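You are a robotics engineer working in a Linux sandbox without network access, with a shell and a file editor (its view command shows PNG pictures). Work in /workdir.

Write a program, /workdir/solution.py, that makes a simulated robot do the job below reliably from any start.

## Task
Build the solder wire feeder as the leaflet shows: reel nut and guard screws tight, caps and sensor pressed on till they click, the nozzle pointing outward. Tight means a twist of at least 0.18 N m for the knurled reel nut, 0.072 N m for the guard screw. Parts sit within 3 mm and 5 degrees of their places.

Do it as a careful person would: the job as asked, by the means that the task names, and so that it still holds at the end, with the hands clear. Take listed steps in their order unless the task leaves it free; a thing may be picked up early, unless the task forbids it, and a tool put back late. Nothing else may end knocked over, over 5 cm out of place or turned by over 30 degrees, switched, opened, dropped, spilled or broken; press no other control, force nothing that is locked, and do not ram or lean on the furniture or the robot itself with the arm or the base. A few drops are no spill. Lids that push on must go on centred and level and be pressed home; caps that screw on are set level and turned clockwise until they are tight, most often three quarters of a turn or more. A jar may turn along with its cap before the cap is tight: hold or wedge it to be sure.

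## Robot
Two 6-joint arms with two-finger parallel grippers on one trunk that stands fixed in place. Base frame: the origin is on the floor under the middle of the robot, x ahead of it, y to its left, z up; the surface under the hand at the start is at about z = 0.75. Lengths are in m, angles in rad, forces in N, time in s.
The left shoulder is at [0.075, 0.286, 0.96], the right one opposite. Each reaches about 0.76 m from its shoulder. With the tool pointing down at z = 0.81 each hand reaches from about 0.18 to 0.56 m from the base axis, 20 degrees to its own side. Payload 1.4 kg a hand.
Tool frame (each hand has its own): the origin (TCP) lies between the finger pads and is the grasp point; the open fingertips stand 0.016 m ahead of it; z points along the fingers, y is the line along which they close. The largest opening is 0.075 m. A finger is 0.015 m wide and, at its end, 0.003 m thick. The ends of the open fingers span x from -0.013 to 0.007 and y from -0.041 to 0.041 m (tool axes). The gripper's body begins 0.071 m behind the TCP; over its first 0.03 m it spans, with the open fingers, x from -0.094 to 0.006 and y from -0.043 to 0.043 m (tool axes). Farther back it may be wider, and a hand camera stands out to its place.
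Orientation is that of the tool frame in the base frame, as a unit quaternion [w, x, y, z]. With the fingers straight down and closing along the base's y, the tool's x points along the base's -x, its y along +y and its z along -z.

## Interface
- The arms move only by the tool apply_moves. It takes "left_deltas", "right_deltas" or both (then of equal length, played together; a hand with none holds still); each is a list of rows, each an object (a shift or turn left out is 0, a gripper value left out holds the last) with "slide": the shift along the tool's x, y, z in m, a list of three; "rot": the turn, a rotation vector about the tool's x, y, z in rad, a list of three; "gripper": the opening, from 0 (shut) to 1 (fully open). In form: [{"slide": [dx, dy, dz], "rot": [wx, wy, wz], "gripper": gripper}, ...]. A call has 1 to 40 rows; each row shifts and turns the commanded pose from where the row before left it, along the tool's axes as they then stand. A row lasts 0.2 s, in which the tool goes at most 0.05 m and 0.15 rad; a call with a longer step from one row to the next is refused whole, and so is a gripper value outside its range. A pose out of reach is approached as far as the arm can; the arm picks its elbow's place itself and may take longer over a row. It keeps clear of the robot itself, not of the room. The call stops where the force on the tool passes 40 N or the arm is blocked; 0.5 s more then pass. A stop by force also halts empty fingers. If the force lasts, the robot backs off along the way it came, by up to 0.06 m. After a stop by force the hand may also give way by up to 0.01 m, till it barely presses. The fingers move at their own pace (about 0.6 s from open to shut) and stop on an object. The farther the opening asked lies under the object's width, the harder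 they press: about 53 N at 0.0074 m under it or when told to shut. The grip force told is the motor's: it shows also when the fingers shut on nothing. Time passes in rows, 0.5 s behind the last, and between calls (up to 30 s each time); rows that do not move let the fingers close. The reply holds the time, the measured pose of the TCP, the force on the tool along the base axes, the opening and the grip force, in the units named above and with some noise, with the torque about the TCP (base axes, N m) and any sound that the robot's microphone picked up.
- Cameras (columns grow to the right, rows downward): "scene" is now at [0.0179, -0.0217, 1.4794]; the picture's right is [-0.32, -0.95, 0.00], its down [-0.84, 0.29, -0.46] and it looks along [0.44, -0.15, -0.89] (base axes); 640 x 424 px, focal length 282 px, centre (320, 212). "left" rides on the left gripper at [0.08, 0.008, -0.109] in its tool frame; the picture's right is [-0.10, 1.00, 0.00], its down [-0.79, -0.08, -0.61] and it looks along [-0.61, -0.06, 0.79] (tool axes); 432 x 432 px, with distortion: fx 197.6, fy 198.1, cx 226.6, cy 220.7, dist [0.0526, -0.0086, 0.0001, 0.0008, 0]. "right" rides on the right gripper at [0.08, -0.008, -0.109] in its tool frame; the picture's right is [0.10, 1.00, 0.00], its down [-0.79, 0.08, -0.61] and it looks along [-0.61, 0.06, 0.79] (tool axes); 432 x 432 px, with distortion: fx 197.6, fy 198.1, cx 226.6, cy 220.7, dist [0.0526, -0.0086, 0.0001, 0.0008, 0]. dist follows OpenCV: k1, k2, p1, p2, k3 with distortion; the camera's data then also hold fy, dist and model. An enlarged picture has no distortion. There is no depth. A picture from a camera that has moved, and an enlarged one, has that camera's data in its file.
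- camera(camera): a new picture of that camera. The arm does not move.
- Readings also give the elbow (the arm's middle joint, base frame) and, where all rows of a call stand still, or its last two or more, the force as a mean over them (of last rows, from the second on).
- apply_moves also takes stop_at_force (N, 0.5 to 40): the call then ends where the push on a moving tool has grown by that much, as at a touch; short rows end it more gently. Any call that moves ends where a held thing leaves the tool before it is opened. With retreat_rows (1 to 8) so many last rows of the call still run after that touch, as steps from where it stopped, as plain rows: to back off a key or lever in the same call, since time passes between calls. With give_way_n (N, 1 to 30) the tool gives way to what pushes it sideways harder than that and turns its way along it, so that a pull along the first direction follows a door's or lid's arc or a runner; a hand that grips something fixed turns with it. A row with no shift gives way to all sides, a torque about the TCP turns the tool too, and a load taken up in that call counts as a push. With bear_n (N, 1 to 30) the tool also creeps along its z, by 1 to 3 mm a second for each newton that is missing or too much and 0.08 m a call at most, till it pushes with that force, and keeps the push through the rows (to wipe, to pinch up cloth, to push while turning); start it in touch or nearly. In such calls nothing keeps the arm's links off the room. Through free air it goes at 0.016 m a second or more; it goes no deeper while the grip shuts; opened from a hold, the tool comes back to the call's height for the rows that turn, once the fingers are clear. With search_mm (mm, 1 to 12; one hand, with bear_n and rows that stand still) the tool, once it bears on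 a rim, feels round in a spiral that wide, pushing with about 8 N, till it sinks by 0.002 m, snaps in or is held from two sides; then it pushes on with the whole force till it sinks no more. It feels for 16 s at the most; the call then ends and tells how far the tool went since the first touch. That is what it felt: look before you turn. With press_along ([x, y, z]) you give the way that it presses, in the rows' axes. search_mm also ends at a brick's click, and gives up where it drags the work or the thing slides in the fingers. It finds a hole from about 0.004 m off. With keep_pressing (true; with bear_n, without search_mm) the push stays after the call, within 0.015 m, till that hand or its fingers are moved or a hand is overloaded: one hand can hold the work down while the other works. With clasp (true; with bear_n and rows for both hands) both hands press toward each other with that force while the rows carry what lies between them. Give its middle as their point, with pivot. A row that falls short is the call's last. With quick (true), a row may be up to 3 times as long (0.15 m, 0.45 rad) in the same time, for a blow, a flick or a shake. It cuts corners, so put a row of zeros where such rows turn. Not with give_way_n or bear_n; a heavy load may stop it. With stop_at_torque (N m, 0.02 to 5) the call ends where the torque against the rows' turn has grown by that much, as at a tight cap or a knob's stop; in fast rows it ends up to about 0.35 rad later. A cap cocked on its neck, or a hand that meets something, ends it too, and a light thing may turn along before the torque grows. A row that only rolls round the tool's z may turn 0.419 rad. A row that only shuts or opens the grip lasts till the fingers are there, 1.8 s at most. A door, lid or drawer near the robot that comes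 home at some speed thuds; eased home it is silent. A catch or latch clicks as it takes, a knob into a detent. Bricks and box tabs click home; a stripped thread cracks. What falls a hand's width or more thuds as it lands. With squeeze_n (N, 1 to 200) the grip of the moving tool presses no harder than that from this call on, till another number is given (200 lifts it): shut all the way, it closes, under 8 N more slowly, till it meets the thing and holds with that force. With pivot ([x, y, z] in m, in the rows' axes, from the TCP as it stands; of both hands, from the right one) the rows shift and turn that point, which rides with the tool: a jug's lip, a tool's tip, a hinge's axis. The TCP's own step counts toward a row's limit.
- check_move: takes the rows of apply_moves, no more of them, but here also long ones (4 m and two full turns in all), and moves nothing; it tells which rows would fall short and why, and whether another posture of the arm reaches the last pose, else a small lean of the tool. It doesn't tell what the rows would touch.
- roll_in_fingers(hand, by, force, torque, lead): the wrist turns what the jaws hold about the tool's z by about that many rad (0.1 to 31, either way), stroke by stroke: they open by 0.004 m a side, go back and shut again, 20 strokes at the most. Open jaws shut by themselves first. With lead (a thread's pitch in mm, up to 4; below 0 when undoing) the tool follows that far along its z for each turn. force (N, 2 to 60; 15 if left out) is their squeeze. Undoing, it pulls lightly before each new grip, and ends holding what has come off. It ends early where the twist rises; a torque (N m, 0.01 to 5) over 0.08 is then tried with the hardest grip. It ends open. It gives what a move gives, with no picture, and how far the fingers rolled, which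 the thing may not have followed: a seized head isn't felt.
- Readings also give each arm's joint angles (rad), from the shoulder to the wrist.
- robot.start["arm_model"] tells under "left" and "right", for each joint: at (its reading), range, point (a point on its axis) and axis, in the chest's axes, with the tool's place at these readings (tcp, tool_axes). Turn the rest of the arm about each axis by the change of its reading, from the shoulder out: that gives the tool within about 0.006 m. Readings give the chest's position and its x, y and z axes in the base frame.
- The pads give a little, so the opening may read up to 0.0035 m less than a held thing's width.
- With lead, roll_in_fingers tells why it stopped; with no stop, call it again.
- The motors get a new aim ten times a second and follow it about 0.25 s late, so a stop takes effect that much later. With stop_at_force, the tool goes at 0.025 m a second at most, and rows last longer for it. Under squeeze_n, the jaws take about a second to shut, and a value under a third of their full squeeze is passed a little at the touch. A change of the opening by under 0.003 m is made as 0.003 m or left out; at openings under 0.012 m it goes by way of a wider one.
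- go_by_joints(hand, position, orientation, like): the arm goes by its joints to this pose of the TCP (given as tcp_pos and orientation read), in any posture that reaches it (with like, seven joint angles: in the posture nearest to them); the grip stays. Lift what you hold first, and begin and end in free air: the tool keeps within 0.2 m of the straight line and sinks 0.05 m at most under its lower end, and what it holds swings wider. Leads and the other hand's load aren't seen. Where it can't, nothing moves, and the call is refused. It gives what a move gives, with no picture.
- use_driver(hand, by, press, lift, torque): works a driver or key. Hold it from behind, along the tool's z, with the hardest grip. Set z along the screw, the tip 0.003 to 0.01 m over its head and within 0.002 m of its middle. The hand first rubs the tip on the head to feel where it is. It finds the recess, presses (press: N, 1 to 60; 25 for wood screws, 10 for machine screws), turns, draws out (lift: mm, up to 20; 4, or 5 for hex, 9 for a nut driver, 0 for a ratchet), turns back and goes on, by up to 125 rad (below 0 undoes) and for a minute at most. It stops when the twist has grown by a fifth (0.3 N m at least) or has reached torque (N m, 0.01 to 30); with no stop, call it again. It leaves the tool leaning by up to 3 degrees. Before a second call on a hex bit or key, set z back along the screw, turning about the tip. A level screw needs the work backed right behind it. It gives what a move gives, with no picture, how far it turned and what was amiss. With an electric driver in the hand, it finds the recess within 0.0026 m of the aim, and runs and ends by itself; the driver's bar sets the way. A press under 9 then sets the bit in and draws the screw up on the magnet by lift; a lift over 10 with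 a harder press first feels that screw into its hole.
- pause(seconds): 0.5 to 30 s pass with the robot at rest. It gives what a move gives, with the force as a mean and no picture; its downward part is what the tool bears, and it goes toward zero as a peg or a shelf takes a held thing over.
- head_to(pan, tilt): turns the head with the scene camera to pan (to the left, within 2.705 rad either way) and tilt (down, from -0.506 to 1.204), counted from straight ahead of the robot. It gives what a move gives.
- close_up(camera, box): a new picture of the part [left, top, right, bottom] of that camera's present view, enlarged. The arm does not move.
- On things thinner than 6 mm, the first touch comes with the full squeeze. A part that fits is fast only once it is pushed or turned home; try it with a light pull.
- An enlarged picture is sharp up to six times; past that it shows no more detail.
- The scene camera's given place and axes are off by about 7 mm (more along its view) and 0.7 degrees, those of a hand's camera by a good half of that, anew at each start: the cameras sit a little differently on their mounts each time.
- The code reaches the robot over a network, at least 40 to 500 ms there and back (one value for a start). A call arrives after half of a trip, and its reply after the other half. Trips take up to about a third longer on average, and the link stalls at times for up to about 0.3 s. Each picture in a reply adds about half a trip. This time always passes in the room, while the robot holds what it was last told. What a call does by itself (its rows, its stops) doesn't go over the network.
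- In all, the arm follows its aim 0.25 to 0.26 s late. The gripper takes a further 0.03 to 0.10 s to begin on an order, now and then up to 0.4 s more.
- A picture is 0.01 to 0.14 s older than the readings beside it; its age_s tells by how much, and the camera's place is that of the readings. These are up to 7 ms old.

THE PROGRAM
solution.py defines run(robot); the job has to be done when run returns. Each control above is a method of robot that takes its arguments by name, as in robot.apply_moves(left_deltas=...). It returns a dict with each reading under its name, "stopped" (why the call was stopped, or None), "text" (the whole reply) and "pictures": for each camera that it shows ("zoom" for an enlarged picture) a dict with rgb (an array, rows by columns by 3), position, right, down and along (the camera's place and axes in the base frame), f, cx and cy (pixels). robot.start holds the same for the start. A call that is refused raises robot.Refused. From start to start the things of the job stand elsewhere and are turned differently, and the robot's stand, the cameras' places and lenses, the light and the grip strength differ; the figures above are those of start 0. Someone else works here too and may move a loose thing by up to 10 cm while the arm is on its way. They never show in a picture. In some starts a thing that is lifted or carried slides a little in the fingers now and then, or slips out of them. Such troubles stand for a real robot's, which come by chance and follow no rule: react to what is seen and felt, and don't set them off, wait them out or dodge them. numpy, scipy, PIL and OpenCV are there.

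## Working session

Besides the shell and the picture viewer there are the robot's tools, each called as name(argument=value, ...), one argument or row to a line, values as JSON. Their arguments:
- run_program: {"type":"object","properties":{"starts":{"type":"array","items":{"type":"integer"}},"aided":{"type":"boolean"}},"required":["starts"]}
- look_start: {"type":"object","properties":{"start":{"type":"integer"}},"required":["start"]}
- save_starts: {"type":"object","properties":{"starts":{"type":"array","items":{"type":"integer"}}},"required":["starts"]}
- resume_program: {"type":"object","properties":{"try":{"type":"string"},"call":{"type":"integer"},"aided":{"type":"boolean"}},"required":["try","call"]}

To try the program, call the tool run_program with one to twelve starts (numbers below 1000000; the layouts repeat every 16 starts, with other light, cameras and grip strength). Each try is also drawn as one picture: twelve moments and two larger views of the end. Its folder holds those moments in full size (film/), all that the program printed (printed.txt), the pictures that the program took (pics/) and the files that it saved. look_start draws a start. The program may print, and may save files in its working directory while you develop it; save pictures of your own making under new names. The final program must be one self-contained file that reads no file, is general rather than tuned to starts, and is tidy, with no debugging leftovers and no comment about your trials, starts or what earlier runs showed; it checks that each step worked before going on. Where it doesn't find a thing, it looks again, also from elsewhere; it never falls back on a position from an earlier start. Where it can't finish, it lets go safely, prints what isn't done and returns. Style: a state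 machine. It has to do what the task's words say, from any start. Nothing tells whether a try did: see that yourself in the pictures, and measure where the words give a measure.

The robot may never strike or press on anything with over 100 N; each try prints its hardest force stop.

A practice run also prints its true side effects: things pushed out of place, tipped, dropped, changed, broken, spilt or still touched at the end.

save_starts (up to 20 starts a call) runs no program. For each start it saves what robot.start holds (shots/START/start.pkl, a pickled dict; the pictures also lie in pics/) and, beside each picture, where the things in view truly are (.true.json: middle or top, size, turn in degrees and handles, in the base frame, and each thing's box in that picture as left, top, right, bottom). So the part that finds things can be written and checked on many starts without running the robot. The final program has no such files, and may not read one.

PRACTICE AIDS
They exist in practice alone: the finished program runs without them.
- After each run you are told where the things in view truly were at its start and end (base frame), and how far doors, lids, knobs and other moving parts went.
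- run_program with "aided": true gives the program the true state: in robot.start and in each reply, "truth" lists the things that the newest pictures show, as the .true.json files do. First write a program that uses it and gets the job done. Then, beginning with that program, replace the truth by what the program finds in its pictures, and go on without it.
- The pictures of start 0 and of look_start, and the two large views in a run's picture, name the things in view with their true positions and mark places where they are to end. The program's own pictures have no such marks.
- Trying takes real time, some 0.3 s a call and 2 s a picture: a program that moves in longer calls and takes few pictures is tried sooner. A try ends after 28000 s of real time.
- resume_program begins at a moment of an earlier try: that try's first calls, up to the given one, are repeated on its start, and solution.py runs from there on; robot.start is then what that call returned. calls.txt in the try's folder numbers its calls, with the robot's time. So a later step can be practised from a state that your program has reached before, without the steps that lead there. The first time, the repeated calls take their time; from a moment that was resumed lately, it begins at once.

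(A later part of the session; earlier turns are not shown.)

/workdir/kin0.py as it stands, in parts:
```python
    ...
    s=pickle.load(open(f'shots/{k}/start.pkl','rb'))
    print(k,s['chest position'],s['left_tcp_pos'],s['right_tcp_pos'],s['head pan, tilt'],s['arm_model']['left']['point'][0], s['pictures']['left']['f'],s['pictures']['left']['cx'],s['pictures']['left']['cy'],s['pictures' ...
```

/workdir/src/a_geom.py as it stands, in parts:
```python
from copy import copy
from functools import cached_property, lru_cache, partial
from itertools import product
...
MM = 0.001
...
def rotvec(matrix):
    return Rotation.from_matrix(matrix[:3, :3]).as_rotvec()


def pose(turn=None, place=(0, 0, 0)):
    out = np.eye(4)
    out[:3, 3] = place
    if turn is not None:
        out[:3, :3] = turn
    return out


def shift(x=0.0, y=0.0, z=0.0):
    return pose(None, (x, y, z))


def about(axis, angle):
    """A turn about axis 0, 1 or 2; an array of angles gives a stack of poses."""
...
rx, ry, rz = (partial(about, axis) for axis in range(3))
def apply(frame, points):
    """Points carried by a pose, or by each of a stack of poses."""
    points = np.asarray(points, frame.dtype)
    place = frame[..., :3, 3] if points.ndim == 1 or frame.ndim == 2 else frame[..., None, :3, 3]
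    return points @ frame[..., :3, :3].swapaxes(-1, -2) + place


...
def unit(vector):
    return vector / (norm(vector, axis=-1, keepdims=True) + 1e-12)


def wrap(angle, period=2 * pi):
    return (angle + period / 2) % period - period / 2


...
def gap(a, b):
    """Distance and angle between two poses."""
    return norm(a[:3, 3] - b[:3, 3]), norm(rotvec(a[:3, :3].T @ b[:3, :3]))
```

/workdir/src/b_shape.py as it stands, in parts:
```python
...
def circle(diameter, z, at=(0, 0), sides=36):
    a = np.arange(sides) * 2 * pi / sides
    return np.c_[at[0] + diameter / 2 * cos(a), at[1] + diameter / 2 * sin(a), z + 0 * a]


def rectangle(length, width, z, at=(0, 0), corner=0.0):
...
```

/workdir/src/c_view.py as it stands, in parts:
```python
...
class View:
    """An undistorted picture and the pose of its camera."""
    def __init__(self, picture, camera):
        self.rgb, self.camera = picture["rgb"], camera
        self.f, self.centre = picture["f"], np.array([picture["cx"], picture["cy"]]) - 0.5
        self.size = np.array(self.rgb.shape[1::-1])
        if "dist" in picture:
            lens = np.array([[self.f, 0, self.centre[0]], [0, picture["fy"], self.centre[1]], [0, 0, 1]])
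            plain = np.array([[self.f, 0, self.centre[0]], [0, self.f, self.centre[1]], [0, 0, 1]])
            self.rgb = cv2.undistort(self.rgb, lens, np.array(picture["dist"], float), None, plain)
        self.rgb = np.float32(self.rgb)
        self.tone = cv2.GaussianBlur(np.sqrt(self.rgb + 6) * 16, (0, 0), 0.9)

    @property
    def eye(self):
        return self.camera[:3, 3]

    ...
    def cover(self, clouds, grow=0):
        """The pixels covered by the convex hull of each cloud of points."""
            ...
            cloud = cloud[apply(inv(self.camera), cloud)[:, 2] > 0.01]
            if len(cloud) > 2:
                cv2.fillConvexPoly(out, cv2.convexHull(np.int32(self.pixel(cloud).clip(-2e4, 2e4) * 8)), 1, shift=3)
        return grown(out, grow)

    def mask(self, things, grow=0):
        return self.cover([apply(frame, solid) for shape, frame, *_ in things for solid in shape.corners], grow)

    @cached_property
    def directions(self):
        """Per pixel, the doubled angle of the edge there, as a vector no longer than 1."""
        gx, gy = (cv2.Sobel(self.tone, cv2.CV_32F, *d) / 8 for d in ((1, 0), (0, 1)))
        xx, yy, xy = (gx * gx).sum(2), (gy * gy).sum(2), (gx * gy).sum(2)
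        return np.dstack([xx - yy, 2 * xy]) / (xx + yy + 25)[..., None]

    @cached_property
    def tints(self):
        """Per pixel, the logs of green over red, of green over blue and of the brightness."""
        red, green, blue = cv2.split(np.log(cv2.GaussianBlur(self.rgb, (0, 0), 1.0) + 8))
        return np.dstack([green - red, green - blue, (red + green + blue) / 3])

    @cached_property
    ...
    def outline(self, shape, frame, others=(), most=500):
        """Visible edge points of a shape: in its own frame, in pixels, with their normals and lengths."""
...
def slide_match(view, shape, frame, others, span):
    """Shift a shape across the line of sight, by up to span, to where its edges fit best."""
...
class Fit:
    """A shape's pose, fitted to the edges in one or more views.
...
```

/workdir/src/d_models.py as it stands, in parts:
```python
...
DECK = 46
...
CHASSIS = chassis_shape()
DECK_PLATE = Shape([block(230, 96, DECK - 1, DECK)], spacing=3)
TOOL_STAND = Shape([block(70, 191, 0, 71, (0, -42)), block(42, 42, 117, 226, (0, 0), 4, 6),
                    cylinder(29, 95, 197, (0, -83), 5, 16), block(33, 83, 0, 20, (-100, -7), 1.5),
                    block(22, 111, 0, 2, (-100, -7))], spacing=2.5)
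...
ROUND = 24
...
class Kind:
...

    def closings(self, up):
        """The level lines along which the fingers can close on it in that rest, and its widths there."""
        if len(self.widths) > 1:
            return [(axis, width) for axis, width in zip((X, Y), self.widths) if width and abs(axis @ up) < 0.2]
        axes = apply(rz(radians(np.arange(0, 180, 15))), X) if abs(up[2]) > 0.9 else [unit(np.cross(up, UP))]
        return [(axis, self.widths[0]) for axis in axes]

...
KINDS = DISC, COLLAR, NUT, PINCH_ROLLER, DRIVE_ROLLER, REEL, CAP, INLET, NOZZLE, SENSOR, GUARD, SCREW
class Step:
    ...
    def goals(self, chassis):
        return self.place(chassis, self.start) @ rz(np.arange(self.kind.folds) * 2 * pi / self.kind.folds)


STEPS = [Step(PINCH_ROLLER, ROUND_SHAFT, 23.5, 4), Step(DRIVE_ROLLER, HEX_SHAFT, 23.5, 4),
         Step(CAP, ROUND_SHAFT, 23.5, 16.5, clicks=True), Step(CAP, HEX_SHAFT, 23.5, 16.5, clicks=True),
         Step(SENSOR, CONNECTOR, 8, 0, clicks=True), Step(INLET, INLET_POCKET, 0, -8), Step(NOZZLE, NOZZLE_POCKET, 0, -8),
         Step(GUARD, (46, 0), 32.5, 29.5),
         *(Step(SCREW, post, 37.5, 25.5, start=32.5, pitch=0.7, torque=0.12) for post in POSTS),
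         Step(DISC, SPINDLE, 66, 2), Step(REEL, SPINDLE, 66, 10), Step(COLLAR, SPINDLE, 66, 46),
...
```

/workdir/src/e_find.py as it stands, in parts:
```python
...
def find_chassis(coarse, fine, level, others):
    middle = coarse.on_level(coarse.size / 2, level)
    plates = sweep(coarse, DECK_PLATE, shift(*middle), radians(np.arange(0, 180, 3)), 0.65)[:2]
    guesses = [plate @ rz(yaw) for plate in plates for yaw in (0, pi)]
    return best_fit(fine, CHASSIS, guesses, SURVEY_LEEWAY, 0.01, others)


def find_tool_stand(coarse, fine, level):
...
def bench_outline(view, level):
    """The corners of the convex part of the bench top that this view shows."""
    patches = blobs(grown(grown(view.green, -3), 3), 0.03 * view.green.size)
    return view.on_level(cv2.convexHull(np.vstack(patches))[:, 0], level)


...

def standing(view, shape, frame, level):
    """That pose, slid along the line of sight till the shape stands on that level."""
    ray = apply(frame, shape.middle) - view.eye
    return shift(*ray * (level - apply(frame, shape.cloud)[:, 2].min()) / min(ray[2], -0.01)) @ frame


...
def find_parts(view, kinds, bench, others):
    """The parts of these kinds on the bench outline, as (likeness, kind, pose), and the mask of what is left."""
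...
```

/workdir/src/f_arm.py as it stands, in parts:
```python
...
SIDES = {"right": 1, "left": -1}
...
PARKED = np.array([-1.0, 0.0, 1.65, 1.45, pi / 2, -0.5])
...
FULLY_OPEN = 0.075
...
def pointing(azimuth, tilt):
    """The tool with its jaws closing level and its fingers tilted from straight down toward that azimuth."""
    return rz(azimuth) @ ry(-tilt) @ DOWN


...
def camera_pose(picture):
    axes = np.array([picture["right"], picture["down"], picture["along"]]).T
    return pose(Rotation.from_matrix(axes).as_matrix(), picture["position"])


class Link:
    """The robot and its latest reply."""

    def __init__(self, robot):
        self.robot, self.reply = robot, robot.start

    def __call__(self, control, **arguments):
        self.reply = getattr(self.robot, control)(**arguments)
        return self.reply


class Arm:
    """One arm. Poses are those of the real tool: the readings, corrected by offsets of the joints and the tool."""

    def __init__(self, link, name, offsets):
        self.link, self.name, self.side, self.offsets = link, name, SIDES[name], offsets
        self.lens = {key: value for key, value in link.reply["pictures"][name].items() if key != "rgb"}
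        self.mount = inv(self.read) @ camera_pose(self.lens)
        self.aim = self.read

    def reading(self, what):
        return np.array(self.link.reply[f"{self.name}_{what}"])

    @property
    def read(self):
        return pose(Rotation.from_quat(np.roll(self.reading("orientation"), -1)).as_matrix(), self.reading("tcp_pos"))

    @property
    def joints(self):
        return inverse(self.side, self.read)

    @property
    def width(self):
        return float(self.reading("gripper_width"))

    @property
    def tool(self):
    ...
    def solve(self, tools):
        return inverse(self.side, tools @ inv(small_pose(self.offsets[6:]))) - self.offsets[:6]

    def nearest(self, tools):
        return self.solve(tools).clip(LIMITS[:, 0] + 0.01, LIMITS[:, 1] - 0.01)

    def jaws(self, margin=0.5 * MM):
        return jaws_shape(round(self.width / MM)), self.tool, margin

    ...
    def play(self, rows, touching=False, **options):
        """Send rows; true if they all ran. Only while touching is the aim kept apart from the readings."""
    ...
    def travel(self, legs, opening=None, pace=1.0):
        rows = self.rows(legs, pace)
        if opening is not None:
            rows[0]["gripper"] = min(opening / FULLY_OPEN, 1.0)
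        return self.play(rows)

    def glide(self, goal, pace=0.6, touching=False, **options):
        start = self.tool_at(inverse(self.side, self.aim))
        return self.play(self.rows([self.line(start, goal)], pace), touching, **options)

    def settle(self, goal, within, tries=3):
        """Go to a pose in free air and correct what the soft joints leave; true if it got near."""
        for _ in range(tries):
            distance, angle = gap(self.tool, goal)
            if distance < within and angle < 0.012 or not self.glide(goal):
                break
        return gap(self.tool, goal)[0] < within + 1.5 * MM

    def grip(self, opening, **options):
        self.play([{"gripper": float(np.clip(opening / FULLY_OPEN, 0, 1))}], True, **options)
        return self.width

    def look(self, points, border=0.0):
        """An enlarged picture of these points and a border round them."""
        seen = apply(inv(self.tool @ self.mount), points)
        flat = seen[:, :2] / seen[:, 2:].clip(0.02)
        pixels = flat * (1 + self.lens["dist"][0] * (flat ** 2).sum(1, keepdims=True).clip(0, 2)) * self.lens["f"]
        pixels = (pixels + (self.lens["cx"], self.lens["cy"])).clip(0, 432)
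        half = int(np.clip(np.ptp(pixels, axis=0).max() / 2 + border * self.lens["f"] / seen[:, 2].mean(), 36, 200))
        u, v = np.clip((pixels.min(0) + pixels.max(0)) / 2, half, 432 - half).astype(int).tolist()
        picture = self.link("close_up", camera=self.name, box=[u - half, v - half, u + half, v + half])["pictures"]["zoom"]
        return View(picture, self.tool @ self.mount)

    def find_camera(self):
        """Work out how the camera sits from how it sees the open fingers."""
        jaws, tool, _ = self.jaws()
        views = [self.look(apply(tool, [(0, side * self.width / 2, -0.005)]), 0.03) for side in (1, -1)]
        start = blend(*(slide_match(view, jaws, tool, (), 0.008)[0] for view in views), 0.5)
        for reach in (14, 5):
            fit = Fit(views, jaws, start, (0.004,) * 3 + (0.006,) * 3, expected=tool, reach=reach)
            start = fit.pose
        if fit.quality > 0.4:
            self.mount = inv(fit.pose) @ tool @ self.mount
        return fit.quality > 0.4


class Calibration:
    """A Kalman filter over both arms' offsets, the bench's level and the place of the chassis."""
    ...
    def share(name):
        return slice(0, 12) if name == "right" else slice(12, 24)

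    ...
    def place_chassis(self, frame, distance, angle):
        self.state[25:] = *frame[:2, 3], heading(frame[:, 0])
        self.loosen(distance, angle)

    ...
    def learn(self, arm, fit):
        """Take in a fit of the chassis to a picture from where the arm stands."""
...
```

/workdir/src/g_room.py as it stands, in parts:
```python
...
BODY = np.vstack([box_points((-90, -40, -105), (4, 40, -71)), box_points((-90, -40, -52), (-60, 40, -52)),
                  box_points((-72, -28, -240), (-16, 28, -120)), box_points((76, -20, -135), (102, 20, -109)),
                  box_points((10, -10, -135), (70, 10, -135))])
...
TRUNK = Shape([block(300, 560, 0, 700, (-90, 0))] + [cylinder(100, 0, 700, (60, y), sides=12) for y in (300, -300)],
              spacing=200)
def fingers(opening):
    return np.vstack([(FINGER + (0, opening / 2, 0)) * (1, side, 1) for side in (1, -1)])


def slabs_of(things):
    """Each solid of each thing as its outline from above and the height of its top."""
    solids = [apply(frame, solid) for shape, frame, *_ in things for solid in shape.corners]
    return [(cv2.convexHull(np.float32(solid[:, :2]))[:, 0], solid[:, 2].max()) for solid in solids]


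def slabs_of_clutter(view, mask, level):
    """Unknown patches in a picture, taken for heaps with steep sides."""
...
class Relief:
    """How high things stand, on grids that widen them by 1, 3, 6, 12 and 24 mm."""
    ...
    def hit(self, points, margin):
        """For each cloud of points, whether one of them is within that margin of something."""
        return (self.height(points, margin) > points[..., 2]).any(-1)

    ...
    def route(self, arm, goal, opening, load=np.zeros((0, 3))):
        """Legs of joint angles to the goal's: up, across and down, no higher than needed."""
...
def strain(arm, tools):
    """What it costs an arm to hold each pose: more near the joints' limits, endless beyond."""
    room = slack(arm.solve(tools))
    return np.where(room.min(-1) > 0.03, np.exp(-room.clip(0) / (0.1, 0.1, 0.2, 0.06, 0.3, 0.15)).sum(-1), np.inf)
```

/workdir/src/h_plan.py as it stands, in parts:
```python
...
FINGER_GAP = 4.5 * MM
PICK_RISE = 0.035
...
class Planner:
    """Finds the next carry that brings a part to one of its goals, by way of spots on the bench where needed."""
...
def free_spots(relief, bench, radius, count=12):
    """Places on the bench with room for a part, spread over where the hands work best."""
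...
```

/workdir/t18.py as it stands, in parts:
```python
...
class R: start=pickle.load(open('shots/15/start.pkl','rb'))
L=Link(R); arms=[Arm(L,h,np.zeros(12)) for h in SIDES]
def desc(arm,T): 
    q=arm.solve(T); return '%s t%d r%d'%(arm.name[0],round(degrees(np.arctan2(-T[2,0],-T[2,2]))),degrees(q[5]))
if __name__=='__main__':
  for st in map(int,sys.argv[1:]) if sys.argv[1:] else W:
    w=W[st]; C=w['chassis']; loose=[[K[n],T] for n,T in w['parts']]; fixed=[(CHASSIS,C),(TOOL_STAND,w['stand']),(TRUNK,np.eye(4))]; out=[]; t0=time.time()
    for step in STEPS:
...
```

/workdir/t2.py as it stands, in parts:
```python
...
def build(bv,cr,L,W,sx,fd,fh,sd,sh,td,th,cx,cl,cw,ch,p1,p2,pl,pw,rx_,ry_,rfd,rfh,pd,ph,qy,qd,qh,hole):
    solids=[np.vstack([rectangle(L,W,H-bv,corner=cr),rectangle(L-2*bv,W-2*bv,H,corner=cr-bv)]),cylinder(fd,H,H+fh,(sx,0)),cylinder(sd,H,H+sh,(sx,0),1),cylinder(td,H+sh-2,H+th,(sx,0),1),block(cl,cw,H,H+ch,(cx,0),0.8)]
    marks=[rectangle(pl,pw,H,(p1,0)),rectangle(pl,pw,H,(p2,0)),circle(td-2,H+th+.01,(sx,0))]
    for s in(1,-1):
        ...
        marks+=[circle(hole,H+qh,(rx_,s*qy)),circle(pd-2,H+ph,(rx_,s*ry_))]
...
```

```bash
cd /workdir
python - <<'E'
s=open('/workdir/src/f_arm.py').read()
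s=s.replace('''    def __init__(self, link, name, offsets):
        self.link, self.name, self.side, self.offsets = link, name, SIDES[name], offsets
''','''    def __init__(self, link, name, calibration):
        self.link, self.name, self.side, self.calibration = link, name, SIDES[name], calibration
''')
s=s.replace('''    @property
    def read(self):''','''    @property
    def offsets(self):
        return self.calibration.state[self.calibration.share(self.name)]

    @property
    def read(self):''')
open('/workdir/src/f_arm.py','w').write(s)
s=open('/workdir/src/c_view.py').read()
s=s.replace('''        self.tone = cv2.GaussianBlur(np.sqrt(self.rgb + 6) * 16, (0, 0), 0.9)
''','')
s=s.replace('''    @cached_property
    def directions(self):''','''    @cached_property
    def tone(self):
        return cv2.GaussianBlur(np.sqrt(self.rgb + 6) * 16, (0, 0), 0.9)

    @cached_property
    def directions(self):''')
i=s.index('        if "dist" in picture:'); j=s.index('        self.rgb = np.float32(self.rgb)')
s=s[:i]+s[j:]
s=s.replace('self.rgb, self.camera = picture["rgb"], camera','self.rgb, self.camera = np.float32(picture["rgb"]), camera').replace('        self.rgb = np.float32(self.rgb)\n','')
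open('/workdir/src/c_view.py','w').write(s+'\n')
s=open('/workdir/t18.py').read()
s=s.replace('np.zeros(12)','Calibration()'); open('/workdir/t18.py','w').write(s)
E
cat > src/i_job.py <<'E'
# ---------------------------------------------------------------- the job

HEAD = {"pan": -0.2, "tilt": 0.95}
AREA = (0.12, -0.72), (0.92, 0.58)


class Stuck(Exception):
    """The job can't go on."""


class Part:
    """A loose part on the bench, and the grips that have failed on it."""

    def __init__(self, kind, frame):
        self.kind, self.pose, self.barred = kind, frame, []


class Cell:
    """The robot and what is known of the bench, with the ways to look and to move about."""

    def __init__(self, robot):
        self.link, self.calibration = Link(robot), Calibration()
        self.arms = [Arm(self.link, name, self.calibration) for name in SIDES]
        self.scene_fix, self.stand, self.bench = np.eye(4), None, None
        self.loose, self.fitted, self.clutter = [], {}, []
        self.random = np.random.default_rng(0)

    @property
    def level(self):
        return self.calibration.level

    @property
    def chassis(self):
        return self.calibration.chassis()

    def on_chassis(self, but=None):
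        return [(step.kind.shape, self.chassis @ place, 0.5 * MM) for step, place in self.fitted.items() if step is not but]

    def on_bench(self, but=None):
        stand = [] if self.stand is None else [(TOOL_STAND, self.stand, MM)]
        return stand + [(part.kind.shape, part.pose, MM) for part in self.loose if part is not but]

    def things(self, but=None):
        return [(CHASSIS, self.chassis, MM)] + self.on_chassis(but) + self.on_bench(but)

    def relief(self, but=None):
        return Relief(self.level, slabs_of(self.things(but) + [(TRUNK, np.eye(4))]) + self.clutter)

    def scene_picture(self):
        """The scene camera's picture, four times enlarged, its middle put together from close-ups."""
        whole = self.link("camera", camera="scene")["pictures"]["scene"]
        rgb = np.float32(cv2.resize(whole["rgb"], None, fx=4, fy=4, interpolation=cv2.INTER_CUBIC))
        for top, left in product((70, 176, 282), (80, 240, 400)):
            tile = self.link("close_up", camera="scene", box=[left, top, left + 160, top + 106])["pictures"]["zoom"]
            patch = rgb[4 * top:4 * top + 424, 4 * left:4 * left + 640]
            dim = (patch.max(2) < 190) & (tile["rgb"].max(2) < 190)
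            patch[:] = tile["rgb"] * ((patch[dim].sum() + 1) / (tile["rgb"][dim].sum() + 1))
        return dict(whole, rgb=rgb, f=4 * whole["f"], cx=4 * whole["cx"], cy=4 * whole["cy"])

    def from_above(self, picture):
        view = View(picture, self.scene_fix @ camera_pose(picture))
        return [view.from_above(*AREA, self.level, step) for step in (3 * MM, 0.8 * MM)]

    def park(self, arm):
        if abs(arm.joints - PARKED).max() > 0.1:
            arm.travel(self.relief().route(arm, PARKED, arm.width))

    def go(self, arm, goal, opening=None, load=None, but=None):
        """Bring a hand to a pose round what is in the way, the other being parked; true if it got there."""
        for other in self.arms:
            if other is not arm:
                self.park(other)
        points = np.zeros((0, 3)) if load is None else apply(load[1], load[0].point[::5])
        legs = self.relief(but).route(arm, arm.nearest(goal), max(arm.width, opening or 0), points)
        return arm.travel(legs, opening, 1.0 if load is None else 0.8) and gap(arm.tool, goal)[0] < 0.012

    def vantage(self, arm, points, earlier=(), lowest=0.15):
        """A pose from which a hand's camera sees most of these points, unlike the earlier ones, and which it sees."""
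        count, relief = 4000, self.relief()
        tools = pointing(self.random.uniform(-pi, pi, count), self.random.uniform(-0.3, 0.7, count))
        tools[:, :2, 3] = points[:, :2].mean(0) + self.random.normal(0, 0.11, (count, 2))
        tools[:, 2, 3] = self.level + lowest + self.random.uniform(0, 0.08, count)
        cost = strain(arm, tools)
        tools, cost = tools[cost < 1.2], cost[cost < 1.2]
        clear = ~relief.hit(apply(tools, np.vstack([BODY, fingers(FULLY_OPEN)[::3]])), 24)
        tools, cost = tools[clear], cost[clear]
        if not len(tools):
            return None, np.zeros(len(points), bool)
        cameras = tools @ arm.mount
        seen = apply(inv(cameras), points)
        flat, distance = seen[..., :2] / seen[..., 2:].clip(1e-3), norm(seen, axis=-1)
        shown = (abs(flat[..., 0]) < 0.85) & (flat[..., 1] > -0.9) & (flat[..., 1] < 0.1)
        rays = unit(cameras[:, None, :3, 3] - points)
        shown &= ~relief.hit(points[:, None] + rays[:, :, None] * np.geomspace(0.006, 0.14, 14)[:, None], 1)
        worth = 4 * (shown / (1 + (distance / 0.3) ** 2)).mean(1) - 0.5 * cost
        if len(earlier):
            worth += 0.6 * norm(arm.solve(tools)[:, None] - earlier, axis=-1).min(1).clip(0, 2) * shown.mean(1)
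        return tools[worth.argmax()], shown[worth.argmax()]

    def sight_chassis(self, arm, around, span, load=()):
        """Look at the chassis round these points and learn from it; its pose as seen from here, or None."""
        view, expected = arm.look(around), self.chassis
        others = [arm.jaws(1.5 * MM)] + self.on_chassis() + self.on_bench() + list(load)
        leeway, fits = (span / 2,) * 3 + (2.5 * span,) * 3, []
        for start in (expected, slide_match(view, CHASSIS, expected, others, span)[0]):
            rough = Fit([view], CHASSIS, start, leeway, others, reach=np.clip(500 * span, 5, 16))
            fits.append(Fit([view], CHASSIS, rough.pose, leeway, others, expected=start, reach=4))
        fit = max(fits, key=lambda one: one.quality)
        if fit.quality < 0.62 or fit.length < 250:
            return None
        seen = inv(arm.tool) @ fit.pose
        self.calibration.learn(arm, fit)
        return arm.tool @ seen


class Job(Cell):
    """The state machine. Each state is a method that returns the next one."""

    def __init__(self, robot):
        super().__init__(robot)
        self.todo, self.tries = list(STEPS), Counter()
        self.picture = self.part = self.move = self.held = None

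    @property
    def step(self):
        return self.todo[0]

    def attempt(self, what, most):
        self.tries[len(self.todo), what] += 1
        if self.tries[len(self.todo), what] > most:
            raise Stuck(what)

    def begin(self):
        rows = {arm.name + "_deltas": arm.rows([np.linspace(arm.joints, PARKED, 30)]) for arm in self.arms}
        count = max(map(len, rows.values()))
        self.link("apply_moves", **{key: some + [{}] * (count - len(some)) for key, some in rows.items()})
        self.link("head_to", **HEAD)
        for arm in self.arms:
            arm.aim = arm.read
            if not (arm.find_camera() or arm.find_camera()):
                raise Stuck("a hand's camera doesn't show its fingers")
        return self.find_fixtures

    def find_fixtures(self):
        self.attempt("the chassis isn't found", 4)
        self.picture = self.scene_picture()
        coarse, fine = self.from_above(self.picture)
        self.bench = bench_outline(fine, self.level)
        stand = find_tool_stand(coarse, fine, self.level)
        self.stand = stand.pose if stand and stand.quality > 0.4 else None
        found = find_chassis(coarse, fine, self.level, self.on_bench())
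        if found.quality < 0.6:
            return self.find_fixtures
        self.calibration.place_chassis(found.pose, 0.012, 0.02)
        self.clutter = slabs_of_clutter(fine, fine.cover([self.bench]) & ~fine.green & ~fine.mask(self.things(), 8),
                                        self.level)
        deck = apply(self.chassis, rectangle(200, 80, DECK + 8) * MM)
        for arm in self.arms:
            earlier = []
            for _ in range(6):
                goal, _ = self.vantage(arm, deck, earlier)
                if goal is None or len(earlier) == 3:
                    break
                self.go(arm, goal)
                if self.sight_chassis(arm, apply(self.chassis, CHASSIS.cloud), 0.02 if earlier else 0.045) is not None:
                    earlier.append(arm.joints)
            if not earlier:
                return self.find_fixtures
        self.scene_fix = self.chassis @ inv(found.pose) @ self.scene_fix
        if self.stand is not None:
            self.stand = self.chassis @ inv(found.pose) @ self.stand
        return self.take_stock

    def survey(self):
        self.attempt("the %s isn't found" % self.step.kind.name, 6)
        for arm in self.arms:
            self.park(arm)
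        self.picture = self.scene_picture()
        return self.take_stock

    def take_stock(self):
        _, view = self.from_above(self.picture)
        self.picture, self.loose, self.bench = None, [], bench_outline(view, self.level)
        wanted = Counter(step.kind for step in self.todo if step not in self.fitted)
        found, left = find_parts(view, list(wanted), self.bench, self.things())
        for _, kind, frame in found:
            wanted[kind] -= 1
            if wanted[kind] >= 0:
                self.loose.append(Part(kind, frame))
        self.clutter = slabs_of_clutter(view, left, self.level)
        return self.choose

    def choose(self):
        if not self.todo:
            return self.finish
        step = self.step
        if step in self.fitted:
            return self.fasten
        plans = [(self.plan(part, step), part) for part in self.loose if part.kind is step.kind]
        if not plans:
            return self.survey
        self.move, self.part = min(plans, key=lambda plan: plan[0].cost)
        if self.move.cost == np.inf:
            raise Stuck("the %s can't be reached" % step.kind.name)
        return self.pick

    def plan(self, part, step):
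        relief = self.relief(part)
        spots = free_spots(relief, self.bench, part.kind.shape.radius)
        planner = Planner(self.arms, relief, part.kind, step.goals(self.chassis), step.entry - step.start + 0.012, spots)
        return planner.plan(part.pose, part.barred)

    def pick(self):
        self.attempt("the %s can't be picked up" % self.part.kind.name, 12)
        part, move, arm, kind = self.part, self.move, self.move.arm, self.part.kind
        opening = move.width + 2 * FINGER_GAP
        if not self.go(arm, shift(z=PICK_RISE) @ part.pose @ move.grip, opening):
            part.barred.append((arm, move.grip))
            return self.choose
        view = arm.look(apply(part.pose, kind.shape.cloud), 0.014)
        score, seen = fit_lying(view, kind, part.pose, 0.012, [arm.jaws()] + self.things(part), height_doubt=0.001)
        if score < 0.35:
            return self.survey
        expected, part.pose = part.pose, kind.nearest_turn(seen, part.pose)
        distance, angle = gap(expected, part.pose)
        if distance > 0.007 or angle > 0.2:
            return self.choose
        goal = part.pose @ move.grip
        arm.settle(shift(z=0.008) @ goal, 1.2 * MM, 2)
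        if not arm.settle(goal, 0.7 * MM) or abs(arm.grip(0) - move.width + MM) > 3 * MM:
            arm.grip(opening)
            arm.glide(shift(z=PICK_RISE) @ arm.tool)
            part.barred.append((arm, move.grip))
            return self.choose
        self.held = inv(move.grip)
        self.held[:3, 3] = ((inv(arm.tool) @ part.pose)[:3, 3] * (1, 0, 1) + self.held[:3, 3] * (0, 1, 0))
        self.loose.remove(part)
        arm.glide(shift(z=PICK_RISE) @ arm.tool)
        return self.mount if move.rest is None else self.stage

    def carry(self, goal):
        """Carry the held part to that pose and see how it sits in the fingers; false if it has gone."""
        arm, shape = self.move.arm, self.part.kind.shape
        self.go(arm, goal @ inv(self.held), load=(shape, self.held))
        if arm.width < self.move.width - 4 * MM:
            return False
        expected = arm.tool @ self.held
        view = arm.look(apply(expected, shape.cloud), 0.008)
        fit = fit_held(view, self.part.kind, expected, arm.tool, [arm.jaws()])
        self.held = inv(arm.tool) @ fit.pose
        return True

    def let_go(self, rise):
        arm, self.held = self.move.arm, None
        arm.grip(self.move.width + 2 * FINGER_GAP)
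        arm.glide(shift(z=rise) @ arm.tool)

    def lost(self):
        self.held = None
        return self.survey

    def stage(self):
        arm, part, goal = self.move.arm, self.part, self.move.goal
        if not self.carry(shift(z=0.02) @ goal):
            return self.lost
        arm.settle(shift(z=0.004) @ goal @ inv(self.held), MM, 2)
        arm.glide(shift(z=-0.5 * MM) @ goal @ inv(self.held), 0.08, touching=True)
        self.let_go(PICK_RISE)
        self.loose.append(Part(part.kind, self.move.rest))
        return self.choose

    def mount(self):
        arm, step = self.move.arm, self.step
        in_chassis = inv(self.chassis) @ self.move.goal
        if not self.carry(shift(z=step.entry - step.start + 0.012) @ self.move.goal):
            return self.lost
        deck = apply(step.place(self.chassis, 0), circle(150, 0, sides=8) * MM)
        chassis = self.sight_chassis(arm, deck, 0.008, [(step.kind.shape, arm.tool @ self.held, MM)])
        if chassis is None:
            raise Stuck("chassis lost")

        def tool(height):
            return shift(z=height - step.start) @ chassis @ in_chassis @ inv(self.held)

        def lower(height, pace):
            arm.glide(tool(height), pace, touching=True)
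            return arm.tool[2, 3] - tool(height)[2, 3]

        arm.settle(tool(step.entry + 3 * MM), 0.4 * MM, 4)
        print("entry", lower(max(step.entry - 5 * MM, step.start - MM), 0.08))
        print("seat", lower(step.start - 2 * MM, 0.2))
        if step.clicks:
            for force in (12, 20, 30):
                arm.play([{}] * 3, bear_n=force, press_along=(-arm.tool[2, :3]).tolist())
                print("press", force, arm.tool[2, 3] - tool(step.seat)[2, 3], self.link.reply["text"][-300:])
        self.let_go(max(step.entry - step.start, 0) + 0.02)
        self.fitted[step] = inv(chassis) @ chassis @ in_chassis
        return self.check

    def check(self):
        step, arm = self.step, self.move.arm
        place = self.chassis @ self.fitted[step]
        view = arm.look(apply(place, step.kind.shape.cloud), 0.012)
        Fit([view], step.kind.shape, place, (0.0007, 0.0007, 0.004, 0.01, 0.01, 0.05), [arm.jaws()] + self.things(step))
        if not step.pitch:
            self.todo.pop(0)
        return self.choose

    def fasten(self):
        return None

    def finish(self):
        for arm in self.arms:
            self.park(arm)


def run(robot):
    state = Job(robot).begin
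    while state:
        state = state()
E
python - <<'E'
s=open('/workdir/src/a_geom.py').read()
s=s.replace('from copy import copy\n','from collections import Counter\nfrom copy import copy\n'); open('/workdir/src/a_geom.py','w').write(s)
s=open('/workdir/src/d_models.py').read()
s=s.replace('''    def closings(self, up):''','''    def nearest_turn(self, frame, other):
        """Of the poses that look the same as this one, that nearest to the other."""
        turn = frame[:3, :3].T @ other[:3, :3]
        spin = np.arctan2(turn[1, 0] - turn[0, 1], turn[0, 0] + turn[1, 1])
        return frame @ rz(spin if self.folds == ROUND else spin - wrap(spin, 2 * pi / self.folds))

    def closings(self, up):''')
open('/workdir/src/d_models.py','w').write(s)
s=open('/workdir/src/e_find.py').read()
s=s.replace('''def standing(''','''def fit_held(view, kind, expected, tool, others):
    """A part between the fingers, near where it is expected."""
    axes = expected[:3, :3] if kind.folds != ROUND else None
    leeway = (0.002, 0.0005, 0.002, 0.008, 0.02, 0.05 if kind.folds == 6 else 0.008)
    rough = Fit([view], kind.shape, expected, leeway, others, axes=tool[:3, :3], reach=14)
    return Fit([view], kind.shape, rough.pose, leeway, others, expected, tool[:3, :3], reach=4)


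def standing(''')
open('/workdir/src/e_find.py','w').write(s)
E
cat > dev_tail.py <<'E'


# ================================================================ DEV
import pickle, io, base64, time, traceback, os, zlib
np.set_printoptions(precision=1, suppress=True, linewidth=200)
_print = print
class D: calls=0; log=open('log.txt','w'); fits=[]; job=None; n=0; shots=[]
def print(*a):
    D.log.write('[%d %.0fs] '%(D.calls,D.job.link.reply['time_s'] if D.job else 0)+' '.join('%.1fmm'%(x*1000) if isinstance(x,np.floating) else str(x) for x in a)+'\n'); D.log.flush()
def _names():
    return {**{id(k):('kind',i) for i,k in enumerate(KINDS)},**{id(k):('step',i) for i,k in enumerate(STEPS)},**{id(k.shape):('shape',i) for i,k in enumerate(KINDS)},id(CHASSIS):('g','CHASSIS'),id(TOOL_STAND):('g','TOOL_STAND'),id(DECK_PLATE):('g','DECK_PLATE'),
            **{id(v):('g',k) for k,v in globals().items() if isinstance(v,type) and v.__module__==__name__}}
def dumps(obj,robot=None):
    names=_names()
    class P(pickle.Pickler):
        def persistent_id(self,o):
            if robot is not None and o is robot: return ('robot',0)
            if type(o) is Shape and id(o) not in names: return ('jaws',getattr(o,'width',75))
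            return names.get(id(o))
    f=io.BytesIO(); P(f).dump(obj); return f.getvalue()
def loads(b,robot=None):
    class U(pickle.Unpickler):
        def persistent_load(self,p):
            t,i=p
            return robot if t=='robot' else KINDS[i] if t=='kind' else STEPS[i] if t=='step' else KINDS[i].shape if t=='shape' else jaws_shape(i) if t=='jaws' else globals()[i]
    return U(io.BytesIO(b)).load()
_js=jaws_shape
def jaws_shape(w):
    s=_js(w); s.width=w; return s
_call=Link.__call__
def _logged(self,control,**a):
    D.calls+=1
    r=_call(self,control,**a)
    extra=[l for l in r['text'].split('\n') if not any(l.startswith(p) for p in ('time_s','left_','right_','chest','head pan'))]
    if control not in('close_up','camera') and (r['stopped'] or extra): print('  ',control,{k:v for k,v in a.items() if 'deltas' not in k},'->',r['stopped'],' | '.join(extra)[:500])
    if 'truth' in r: D.truth=r['truth']
    return r
Link.__call__=_logged
_look=Arm.look
def _looked(self,*a,**k):
    v=_look(self,*a,**k); v.tag=D.calls; v.tool=self.tool; v.width=self.width; return v
Arm.look=_looked
def keep_view(name,view,**data):
    if not hasattr(view,'tag'): return
    f='v%03d'%view.tag
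    if not os.path.exists(f+'.jpg'): cv2.imwrite(f+'.jpg',np.uint8(view.rgb)[...,::-1],[cv2.IMWRITE_JPEG_QUALITY,98,cv2.IMWRITE_JPEG_SAMPLING_FACTOR,cv2.IMWRITE_JPEG_SAMPLING_FACTOR_444])
    D.shots.append(dict(data,name=name,tag=view.tag,f=view.f,cx=view.centre[0]+.5,cy=view.centre[1]+.5,camera=view.camera,tool=view.tool,width=view.width))
def delta(a,b,m=np.zeros(3),ax=np.eye(3)): return '%s %s'%((apply(a,m)-apply(b,m))@ax*1000,degrees(rotvec(a@inv(b)))@ax)
_fl=fit_lying
def fit_lying(view,kind,frame,span,others,*a,**k):
    s,T=_fl(view,kind,frame,span,others,*a,**k)
    if hasattr(view,'tag') and view.size[0]==432:
        print('   lying',kind.name,'%.2f'%s,delta(kind.nearest_turn(T,frame),frame,kind.shape.middle)); keep_view('lying',view,kind=kind,shape=kind.shape,start=frame,pose=T,others=others,q=s)
    return s,T
_fh=fit_held
def fit_held(view,kind,expected,tool,others,*a,**k):
    F=_fh(view,kind,expected,tool,others,*a,**k)
    print('   held',kind.name,'%.2f w%.1f'%(F.quality,view.width*1000),delta(F.pose,expected,kind.shape.middle,tool[:3,:3])); keep_view('held',view,kind=kind,shape=kind.shape,start=expected,pose=F.pose,others=others,q=F.quality)
    return F
_Fi=Fit.__init__
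def _fi(self,views,shape,start,leeway,others=(),*a,**k):
    _Fi(self,views,shape,start,leeway,others,*a,**k); self.view=views[0]; self.args=dict(shape=shape,start=start,others=others); D.last=self
Fit.__init__=_fi
_learn=Calibration.learn
def _learned(self,arm,fit):
    print('   chassis',arm.name,'%.2f %d'%(fit.quality,fit.length),delta(fit.pose,self.chassis(),apply(inv(fit.pose),arm.tool[:3,3])))
    keep_view('chassis',fit.view,pose=fit.pose,q=fit.quality,**fit.args); _learn(self,arm,fit)
Calibration.learn=_learned
_sc=Cell.sight_chassis
def _sighted(self,*a,**k):
    r=_sc(self,*a,**k)
    if r is None: F=D.last; print('   chassis NOT SEEN %.2f %d'%(F.quality,F.length)); keep_view('nochassis',F.view,pose=F.pose,q=F.quality,**F.args)
    return r
Cell.sight_chassis=_sighted
_settle=Arm.settle
def _settled(self,goal,*a,**k):
    c=D.calls; r=_settle(self,goal,*a,**k); print('   settle',D.calls-c,r,delta(self.tool,goal)); return r
Arm.settle=_settled
def tilt_of(T): return round(degrees(np.arctan2(-T[2,0],-T[2,2])))
RESUME=None
def hook(job,state): return state
def run(robot):
    if RESUME:
        D.calls,name,job=loads(zlib.decompress(base64.b64decode(RESUME)),robot); job.link.reply=robot.start; state=getattr(job,name)
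    else: job=Job(robot); state=job.begin
    D.job=job; states={}; t0=time.time()
    try:
        while state:
            state=hook(job,state)
            if not state: break
            name=state.__name__; txt=''
            if name=='pick': m=job.move; txt='%s %s cost %.1f %s tilt %d>%d %s'%(job.part.kind.name,job.part.pose[:3,3]*1000,m.cost,m.arm.name,tilt_of(job.part.pose@m.grip),tilt_of(m.goal@m.grip),'mount' if m.rest is None else 'stage %s'%(m.rest[:2,3]*1000))
            print(name.upper(),txt)
            if getattr(job,'picture',None) is None:
                keep=job.link.reply; job.link.reply=None; states[D.calls,name]=zlib.compress(dumps((D.calls,name,job),robot)); job.link.reply=keep
            last=getattr(D,'last',None)
            state=job.advance(state) if hasattr(job,'advance') else state()
            if name=='check' and D.last is not last and not hasattr(job,'advance'):
                F=D.last; print('   seated %.2f'%F.quality,delta(F.pose,F.args['start'])); keep_view('check',F.view,pose=F.pose,q=F.quality,**F.args)
            if name=='take_stock': print('   stock',len(job.loose),[p.kind.name for p in job.loose] if len(job.loose)<6 else '')
    except Exception as e:
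        print(traceback.format_exc()); _print('ERROR',repr(e))
    finally:
        open('views.pkl','wb').write(dumps(D.shots)); pickle.dump(states,open('states.pkl','wb'))
        _print('left',len(job.todo),'calls',D.calls,'sim %.0fs real %.0fs'%(job.link.reply['time_s'],time.time()-t0))
E
cat > build.py <<'E'
import sys,glob,pickle,base64
# build.py            final program
# build.py dev [exp.py] [RUNDIR CALL STATE]
src=''.join(open(f).read().rstrip('\n')+'\n\n\n' for f in sorted(glob.glob('/workdir/src/[a-z]_*.py'))).rstrip('\n')+'\n'
a=sys.argv[1:]
if a:
    src+=open('/workdir/dev_tail.py').read(); a=a[1:]
    if a and a[0].endswith('.py'): src+=open(a[0]).read(); a=a[1:]
    if a:
        S=pickle.load(open(glob.glob(f'/workdir/runs/{a[0]}*/states.pkl')[0],'rb')); k=[k for k in S if k[0]==int(a[1]) and (len(a)<3 or k[1]==a[2])][0]
        src+='RESUME=%r\n'%base64.b64encode(S[k]).decode(); print('resume',k)
open('/workdir/solution.py','w').write(src); compile(src,'s','exec'); print(len(src.split('\n')),'lines')
E
cat > dv.py <<'E'
import pickle, json, glob, os, sys
_g={'__name__':'sol'}
for _f in sorted(glob.glob('/workdir/src/[a-z]_*.py')): exec(compile(open(_f).read(),_f,'exec'),_g)
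globals().update({k:v for k,v in _g.items() if k!='__name__'})
def campose(pic): return camera_pose(pic)
def ortho(T): return T
def view_of(pic): return View(pic,campose(pic))
def view_file(f):
    p=json.load(open(f+'.json')); p['rgb']=cv2.imread(f+'.png')[...,::-1].copy(); return view_of(p)
def loads(b,robot=None):
    import io
    class U(pickle.Unpickler):
        def persistent_load(self,p):
            t,i=p
            return robot if t=='robot' else KINDS[i] if t=='kind' else STEPS[i] if t=='step' else KINDS[i].shape if t=='shape' else jaws_shape(i) if t=='jaws' else _g[i]
    return U(io.BytesIO(b)).load()
def rundir(r): return glob.glob(f'/workdir/runs/{r}*')[0]
def shots(r):
    d=rundir(r); S=loads(open(d+'/views.pkl','rb').read())
    for s in S: s['view']=View(dict(s,rgb=cv2.imread(d+'/v%03d.jpg'%s['tag'])[...,::-1]),s['camera'])
    return S
def state(r,call,name=None):
    import zlib
    S=pickle.load(open(rundir(r)+'/states.pkl','rb')); k=[k for k in S if k[0]==call and name in(None,k[1])][0]
    return loads(zlib.decompress(S[k]))[2]
def delta(a,b,m=np.zeros(3),ax=np.eye(3)): return '%s %s'%((apply(a,m)-apply(b,m))@ax*1000,degrees(rotvec(a@inv(b)))@ax)
def draw(v,items,k=1,others=(),text=''):
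    im=cv2.resize(np.uint8(v.rgb.clip(0,255)),None,fx=k,fy=k,interpolation=cv2.INTER_CUBIC)
    for sh,T in items:
        _,px,n,l=v.outline(sh,T,others,most=5000)
        for p in px: cv2.circle(im,tuple(np.int32(((p+.5)*k-.5)*8)),4,(255,0,255),-1,cv2.LINE_AA,3)
    cv2.putText(im,text,(4,16),0,.55,(255,255,0),2)
    return im
def sheet(ims,cols,f='/workdir/tmp/a.png',scale=1):
    h=max(i.shape[0] for i in ims); w=max(i.shape[1] for i in ims)
    M=np.zeros((h*((len(ims)+cols-1)//cols),w*cols,3),np.uint8)
    for k,i in enumerate(ims): M[k//cols*h:k//cols*h+i.shape[0],k%cols*w:k%cols*w+i.shape[1]]=i
    if scale!=1: M=cv2.resize(M,None,fx=scale,fy=scale,interpolation=cv2.INTER_AREA)
    cv2.imwrite(f,M[...,::-1])
np.set_printoptions(precision=2,suppress=True,linewidth=170)
E
cat > show.py <<'E'
from dv import *
# show.py RUN [from-to | tags.. | names..]
S=shots(sys.argv[1]); a=sys.argv[2:]
def ok(s): return not a or any(x==s['name'] or x==str(s['tag']) or ('-' in x and int(x.split('-')[0])<=s['tag']<=int(x.split('-')[1])) for x in a)
S=[s for s in S if ok(s)][:30]; n=len(S)
sheet([draw(s['view'],[(s['shape'],s['pose'])],others=s['others'],text='%d %s %.2f'%(s['tag'],s['name'],s['q'])) for s in S],min(n,3) if n<7 else 4 if n<13 else 6,scale=1 if n<7 else .85 if n<13 else .7)
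E
python build.py dev
```

```text
1628 lines
```

run_program(
  starts=[13],
)

```text
start 13: the program crashed; ended at 6 s after 3 calls; force stops 0; side effects: none; picture: runs/012_start13/film.png
truly, at the start (base frame, m): feeder chassis middle [0.388, -0.169, 0.806], turned -96.0 degrees; brake disc middle [0.325, 0.115, 0.754], turned -39.0 degrees; solder wire reel middle [0.223, -0.11, 0.768], turned 26.0 degrees; reel collar middle [0.491, -0.037, 0.755], turned 92.0 degrees; drive roller middle [0.49, -0.184, 0.756], turned -105.0 degrees; pinch roller middle [0.249, -0.193, 0.756], turned 131.0 degrees; inlet guide middle [0.239, 0.004, 0.764], turned 69.0 degrees; outlet nozzle middle [0.238, 0.158, 0.764], turned -115.0 degrees; roller guard middle [0.341, -0.512, 0.754], turned -5.0 degrees; knurled reel nut middle [0.435, 0.06, 0.757], turned -168.0 degrees; roller cap middle [0.363, -0.315, 0.755], turned -171.0 degrees; roller cap middle [0.281, -0.328, 0.755], turned 103.0 degrees; wire sensor middle [0.332, 0.191, 0.758], turned 78.0 degrees; guard screw middle [0.374, 0.018, 0.753], turned 128.0 degrees; guard screw middle [0.314, -0.371, 0.753], turned 82.0 degrees; electric cross screwdriver middle [0.514, -0.37, 0.909], turned -90.0 degrees
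truly, at the end (base frame, m): feeder chassis middle [0.388, -0.169, 0.806], turned -96.0 degrees; brake disc middle [0.325, 0.115, 0.754], turned -39.0 degrees; solder wire reel middle [0.223, -0.11, 0.768], turned 26.0 degrees; reel collar middle [0.491, -0.037, 0.755], turned 92.0 degrees; drive roller middle [0.49, -0.184, 0.756], turned -105.0 degrees; pinch roller middle [0.249, -0.193, 0.756], turned 131.0 degrees; inlet guide middle [0.239, 0.004, 0.764], turned 69.0 degrees; outlet nozzle middle [0.238, 0.158, 0.764], turned -115.0 degrees; roller guard middle [0.341, -0.512, 0.754], turned -5.0 degrees; knurled reel nut middle [0.435, 0.06, 0.757], turned -168.0 degrees; roller cap middle [0.363, -0.315, 0.755], turned -171.0 degrees; roller cap middle [0.281, -0.328, 0.755], turned 103.0 degrees; wire sensor middle [0.332, 0.191, 0.758], turned 78.0 degrees; guard screw middle [0.374, 0.018, 0.753], turned 128.0 degrees; guard screw middle [0.314, -0.371, 0.753], turned 82.0 degrees; cross screwdriver middle [0.515, -0.453, 0.851], turned -90.0 degrees
job,'advance') else state()
                                                            ~~~~~^^
  File "solution.py", line 1342, in begin
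    if not (arm.find_camera() or arm.find_camera()):
            ~~~~~~~~~~~~~~~^^
  File "solution.py", line 888, in find_camera
    views = [self.look(apply(tool, [(0, side * self.width / 2, -0.005)]), 0.03) for side in (1, -1)]
             ~~~~~~~~~^^^^^^^^^^^^^^^^^^^^^^^^^^^^^^^^^^^^^^^^^^^^^^^^^^^^^^^^^
  File "solution.py", line 1563, in _looked
    v=_look(self,*a,**k); v.tag=D.calls; v.tool=self.tool; v.width=self.width; return v
  File "solution.py", line 883, in look
    return View(picture, self.tool @ self.mount)
                         ^^^^^^^^^
  File "solution.py", line 804, in tool
    return self.tool_at(self.joints)
                        ^^^^^^^^^^^
  File "solution.py", line 796, in joints
    return inverse(self.side, self.read)
                              ^^^^^^^^^
  File "solution.py", line 792, in read
    return pose(Rotation.from_quat(np.roll(self.reading("orientation"), -1)).as_matrix(), self.reading("tcp_pos"))
                                           ~~~~~~~~~~~~^^^^^^^^^^^^^^^
  File "solution.py", line 784, in reading
    return np.array(self.link.reply[f"{self.name}_{what}"])
                    ~~~~~~~~~~~~~~~^^^^^^^^^^^^^^^^^^^^^^^
KeyError: 'right_orientation'

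During handling of the above exception, another exception occurred:

Traceback (most recent call last):
  File "solution.py", line 1624, in run
    print(traceback.format_exc()); _print('ERROR',repr(e))
    ~~~~~^^^^^^^^^^^^^^^^^^^^^^^^
  File "solution.py", line 1531, in print
    D.log.write('[%d %.0fs] '%(D.calls,D.job.link.reply['time_s'] if D.job else 0)+' '.join('%.1fmm'%(x*1000) if isinstance(x,np.floating) else str(x) for x in a)+'\n'); D.log.flush()
                                       ~~~~~~~~~~~~~~~~^^^^^^^^^^
KeyError: 'time_s'

During handling of the above exception, another exception occurred:

Traceback (most recent call last):
  File "solution.py", line 1627, in run
    _print('left',len(job.todo),'calls',D.calls,'sim %.0fs real %.0fs'%(job.link.reply['time_s'],time.time()-t0))
                                                                        ~~~~~~~~~~~~~~^^^^^^^^^^
KeyError: 'time_s'
```

```bash
cd /workdir && python - <<'E'
s=open('/workdir/src/f_arm.py').read()
s=s.replace('''    """The robot and its latest reply."""''','''    """The robot and the latest of each of its readings."""''')
s=s.replace('''        self.reply = getattr(self.robot, control)(**arguments)
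        return self.reply''','''        reply = getattr(self.robot, control)(**arguments)
        self.reply = {**self.reply, **reply}
        return reply''')
s=s.replace('''        self.mount = inv(self.read) @ camera_pose(self.lens)
''','''        self.mount = self.given_mount = inv(self.read) @ camera_pose(self.lens)
''')
s=s.replace('''        return View(picture, self.tool @ self.mount)
''','''        read = camera_pose(picture) @ inv(self.given_mount)
        self.link.reply[self.name + "_tcp_pos"] = read[:3, 3]
        self.link.reply[self.name + "_orientation"] = np.roll(Rotation.from_matrix(read[:3, :3]).as_quat(), 1)
        return View(picture, self.tool @ self.mount)
''')
s=s.replace('''        jaws, tool, _ = self.jaws()
        views = [self.look(apply(tool, [(0, side * self.width / 2, -0.005)]), 0.03) for side in (1, -1)]
''','''        views = [self.look(apply(self.tool, [(0, side * self.width / 2, -0.005)]), 0.03) for side in (1, -1)]
        jaws, tool, _ = self.jaws()
''')
open('/workdir/src/f_arm.py','w').write(s)
s=open('/workdir/src/i_job.py').read()
s=s.replace('''        expected = arm.tool @ self.held
        view = arm.look(apply(expected, shape.cloud), 0.008)
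        fit = fit_held(view, self.part.kind, expected, arm.tool, [arm.jaws()])''','''        view = arm.look(apply(arm.tool @ self.held, shape.cloud), 0.008)
        fit = fit_held(view, self.part.kind, arm.tool @ self.held, arm.tool, [arm.jaws()])''')
open('/workdir/src/i_job.py','w').write(s)
s=open('/workdir/dev_tail.py').read()
s=s.replace("job.link.reply=robot.start; state","job.link.reply={**job.link.reply,**robot.start}; state")
s=s.replace("keep=job.link.reply; job.link.reply=None;","keep=job.link.reply; job.link.reply={k:v for k,v in keep.items() if k not in('pictures','truth','arm_model')};")
s=s.replace("v=_look(self,*a,**k); v.tag","p=self.read; v=_look(self,*a,**k)\n    if gap(p,self.read)[0]>.0004: print('   drift',delta(self.read,p))\n    v.tag")
open('/workdir/dev_tail.py','w').write(s)
E
python build.py dev
```

```text
1633 lines
```

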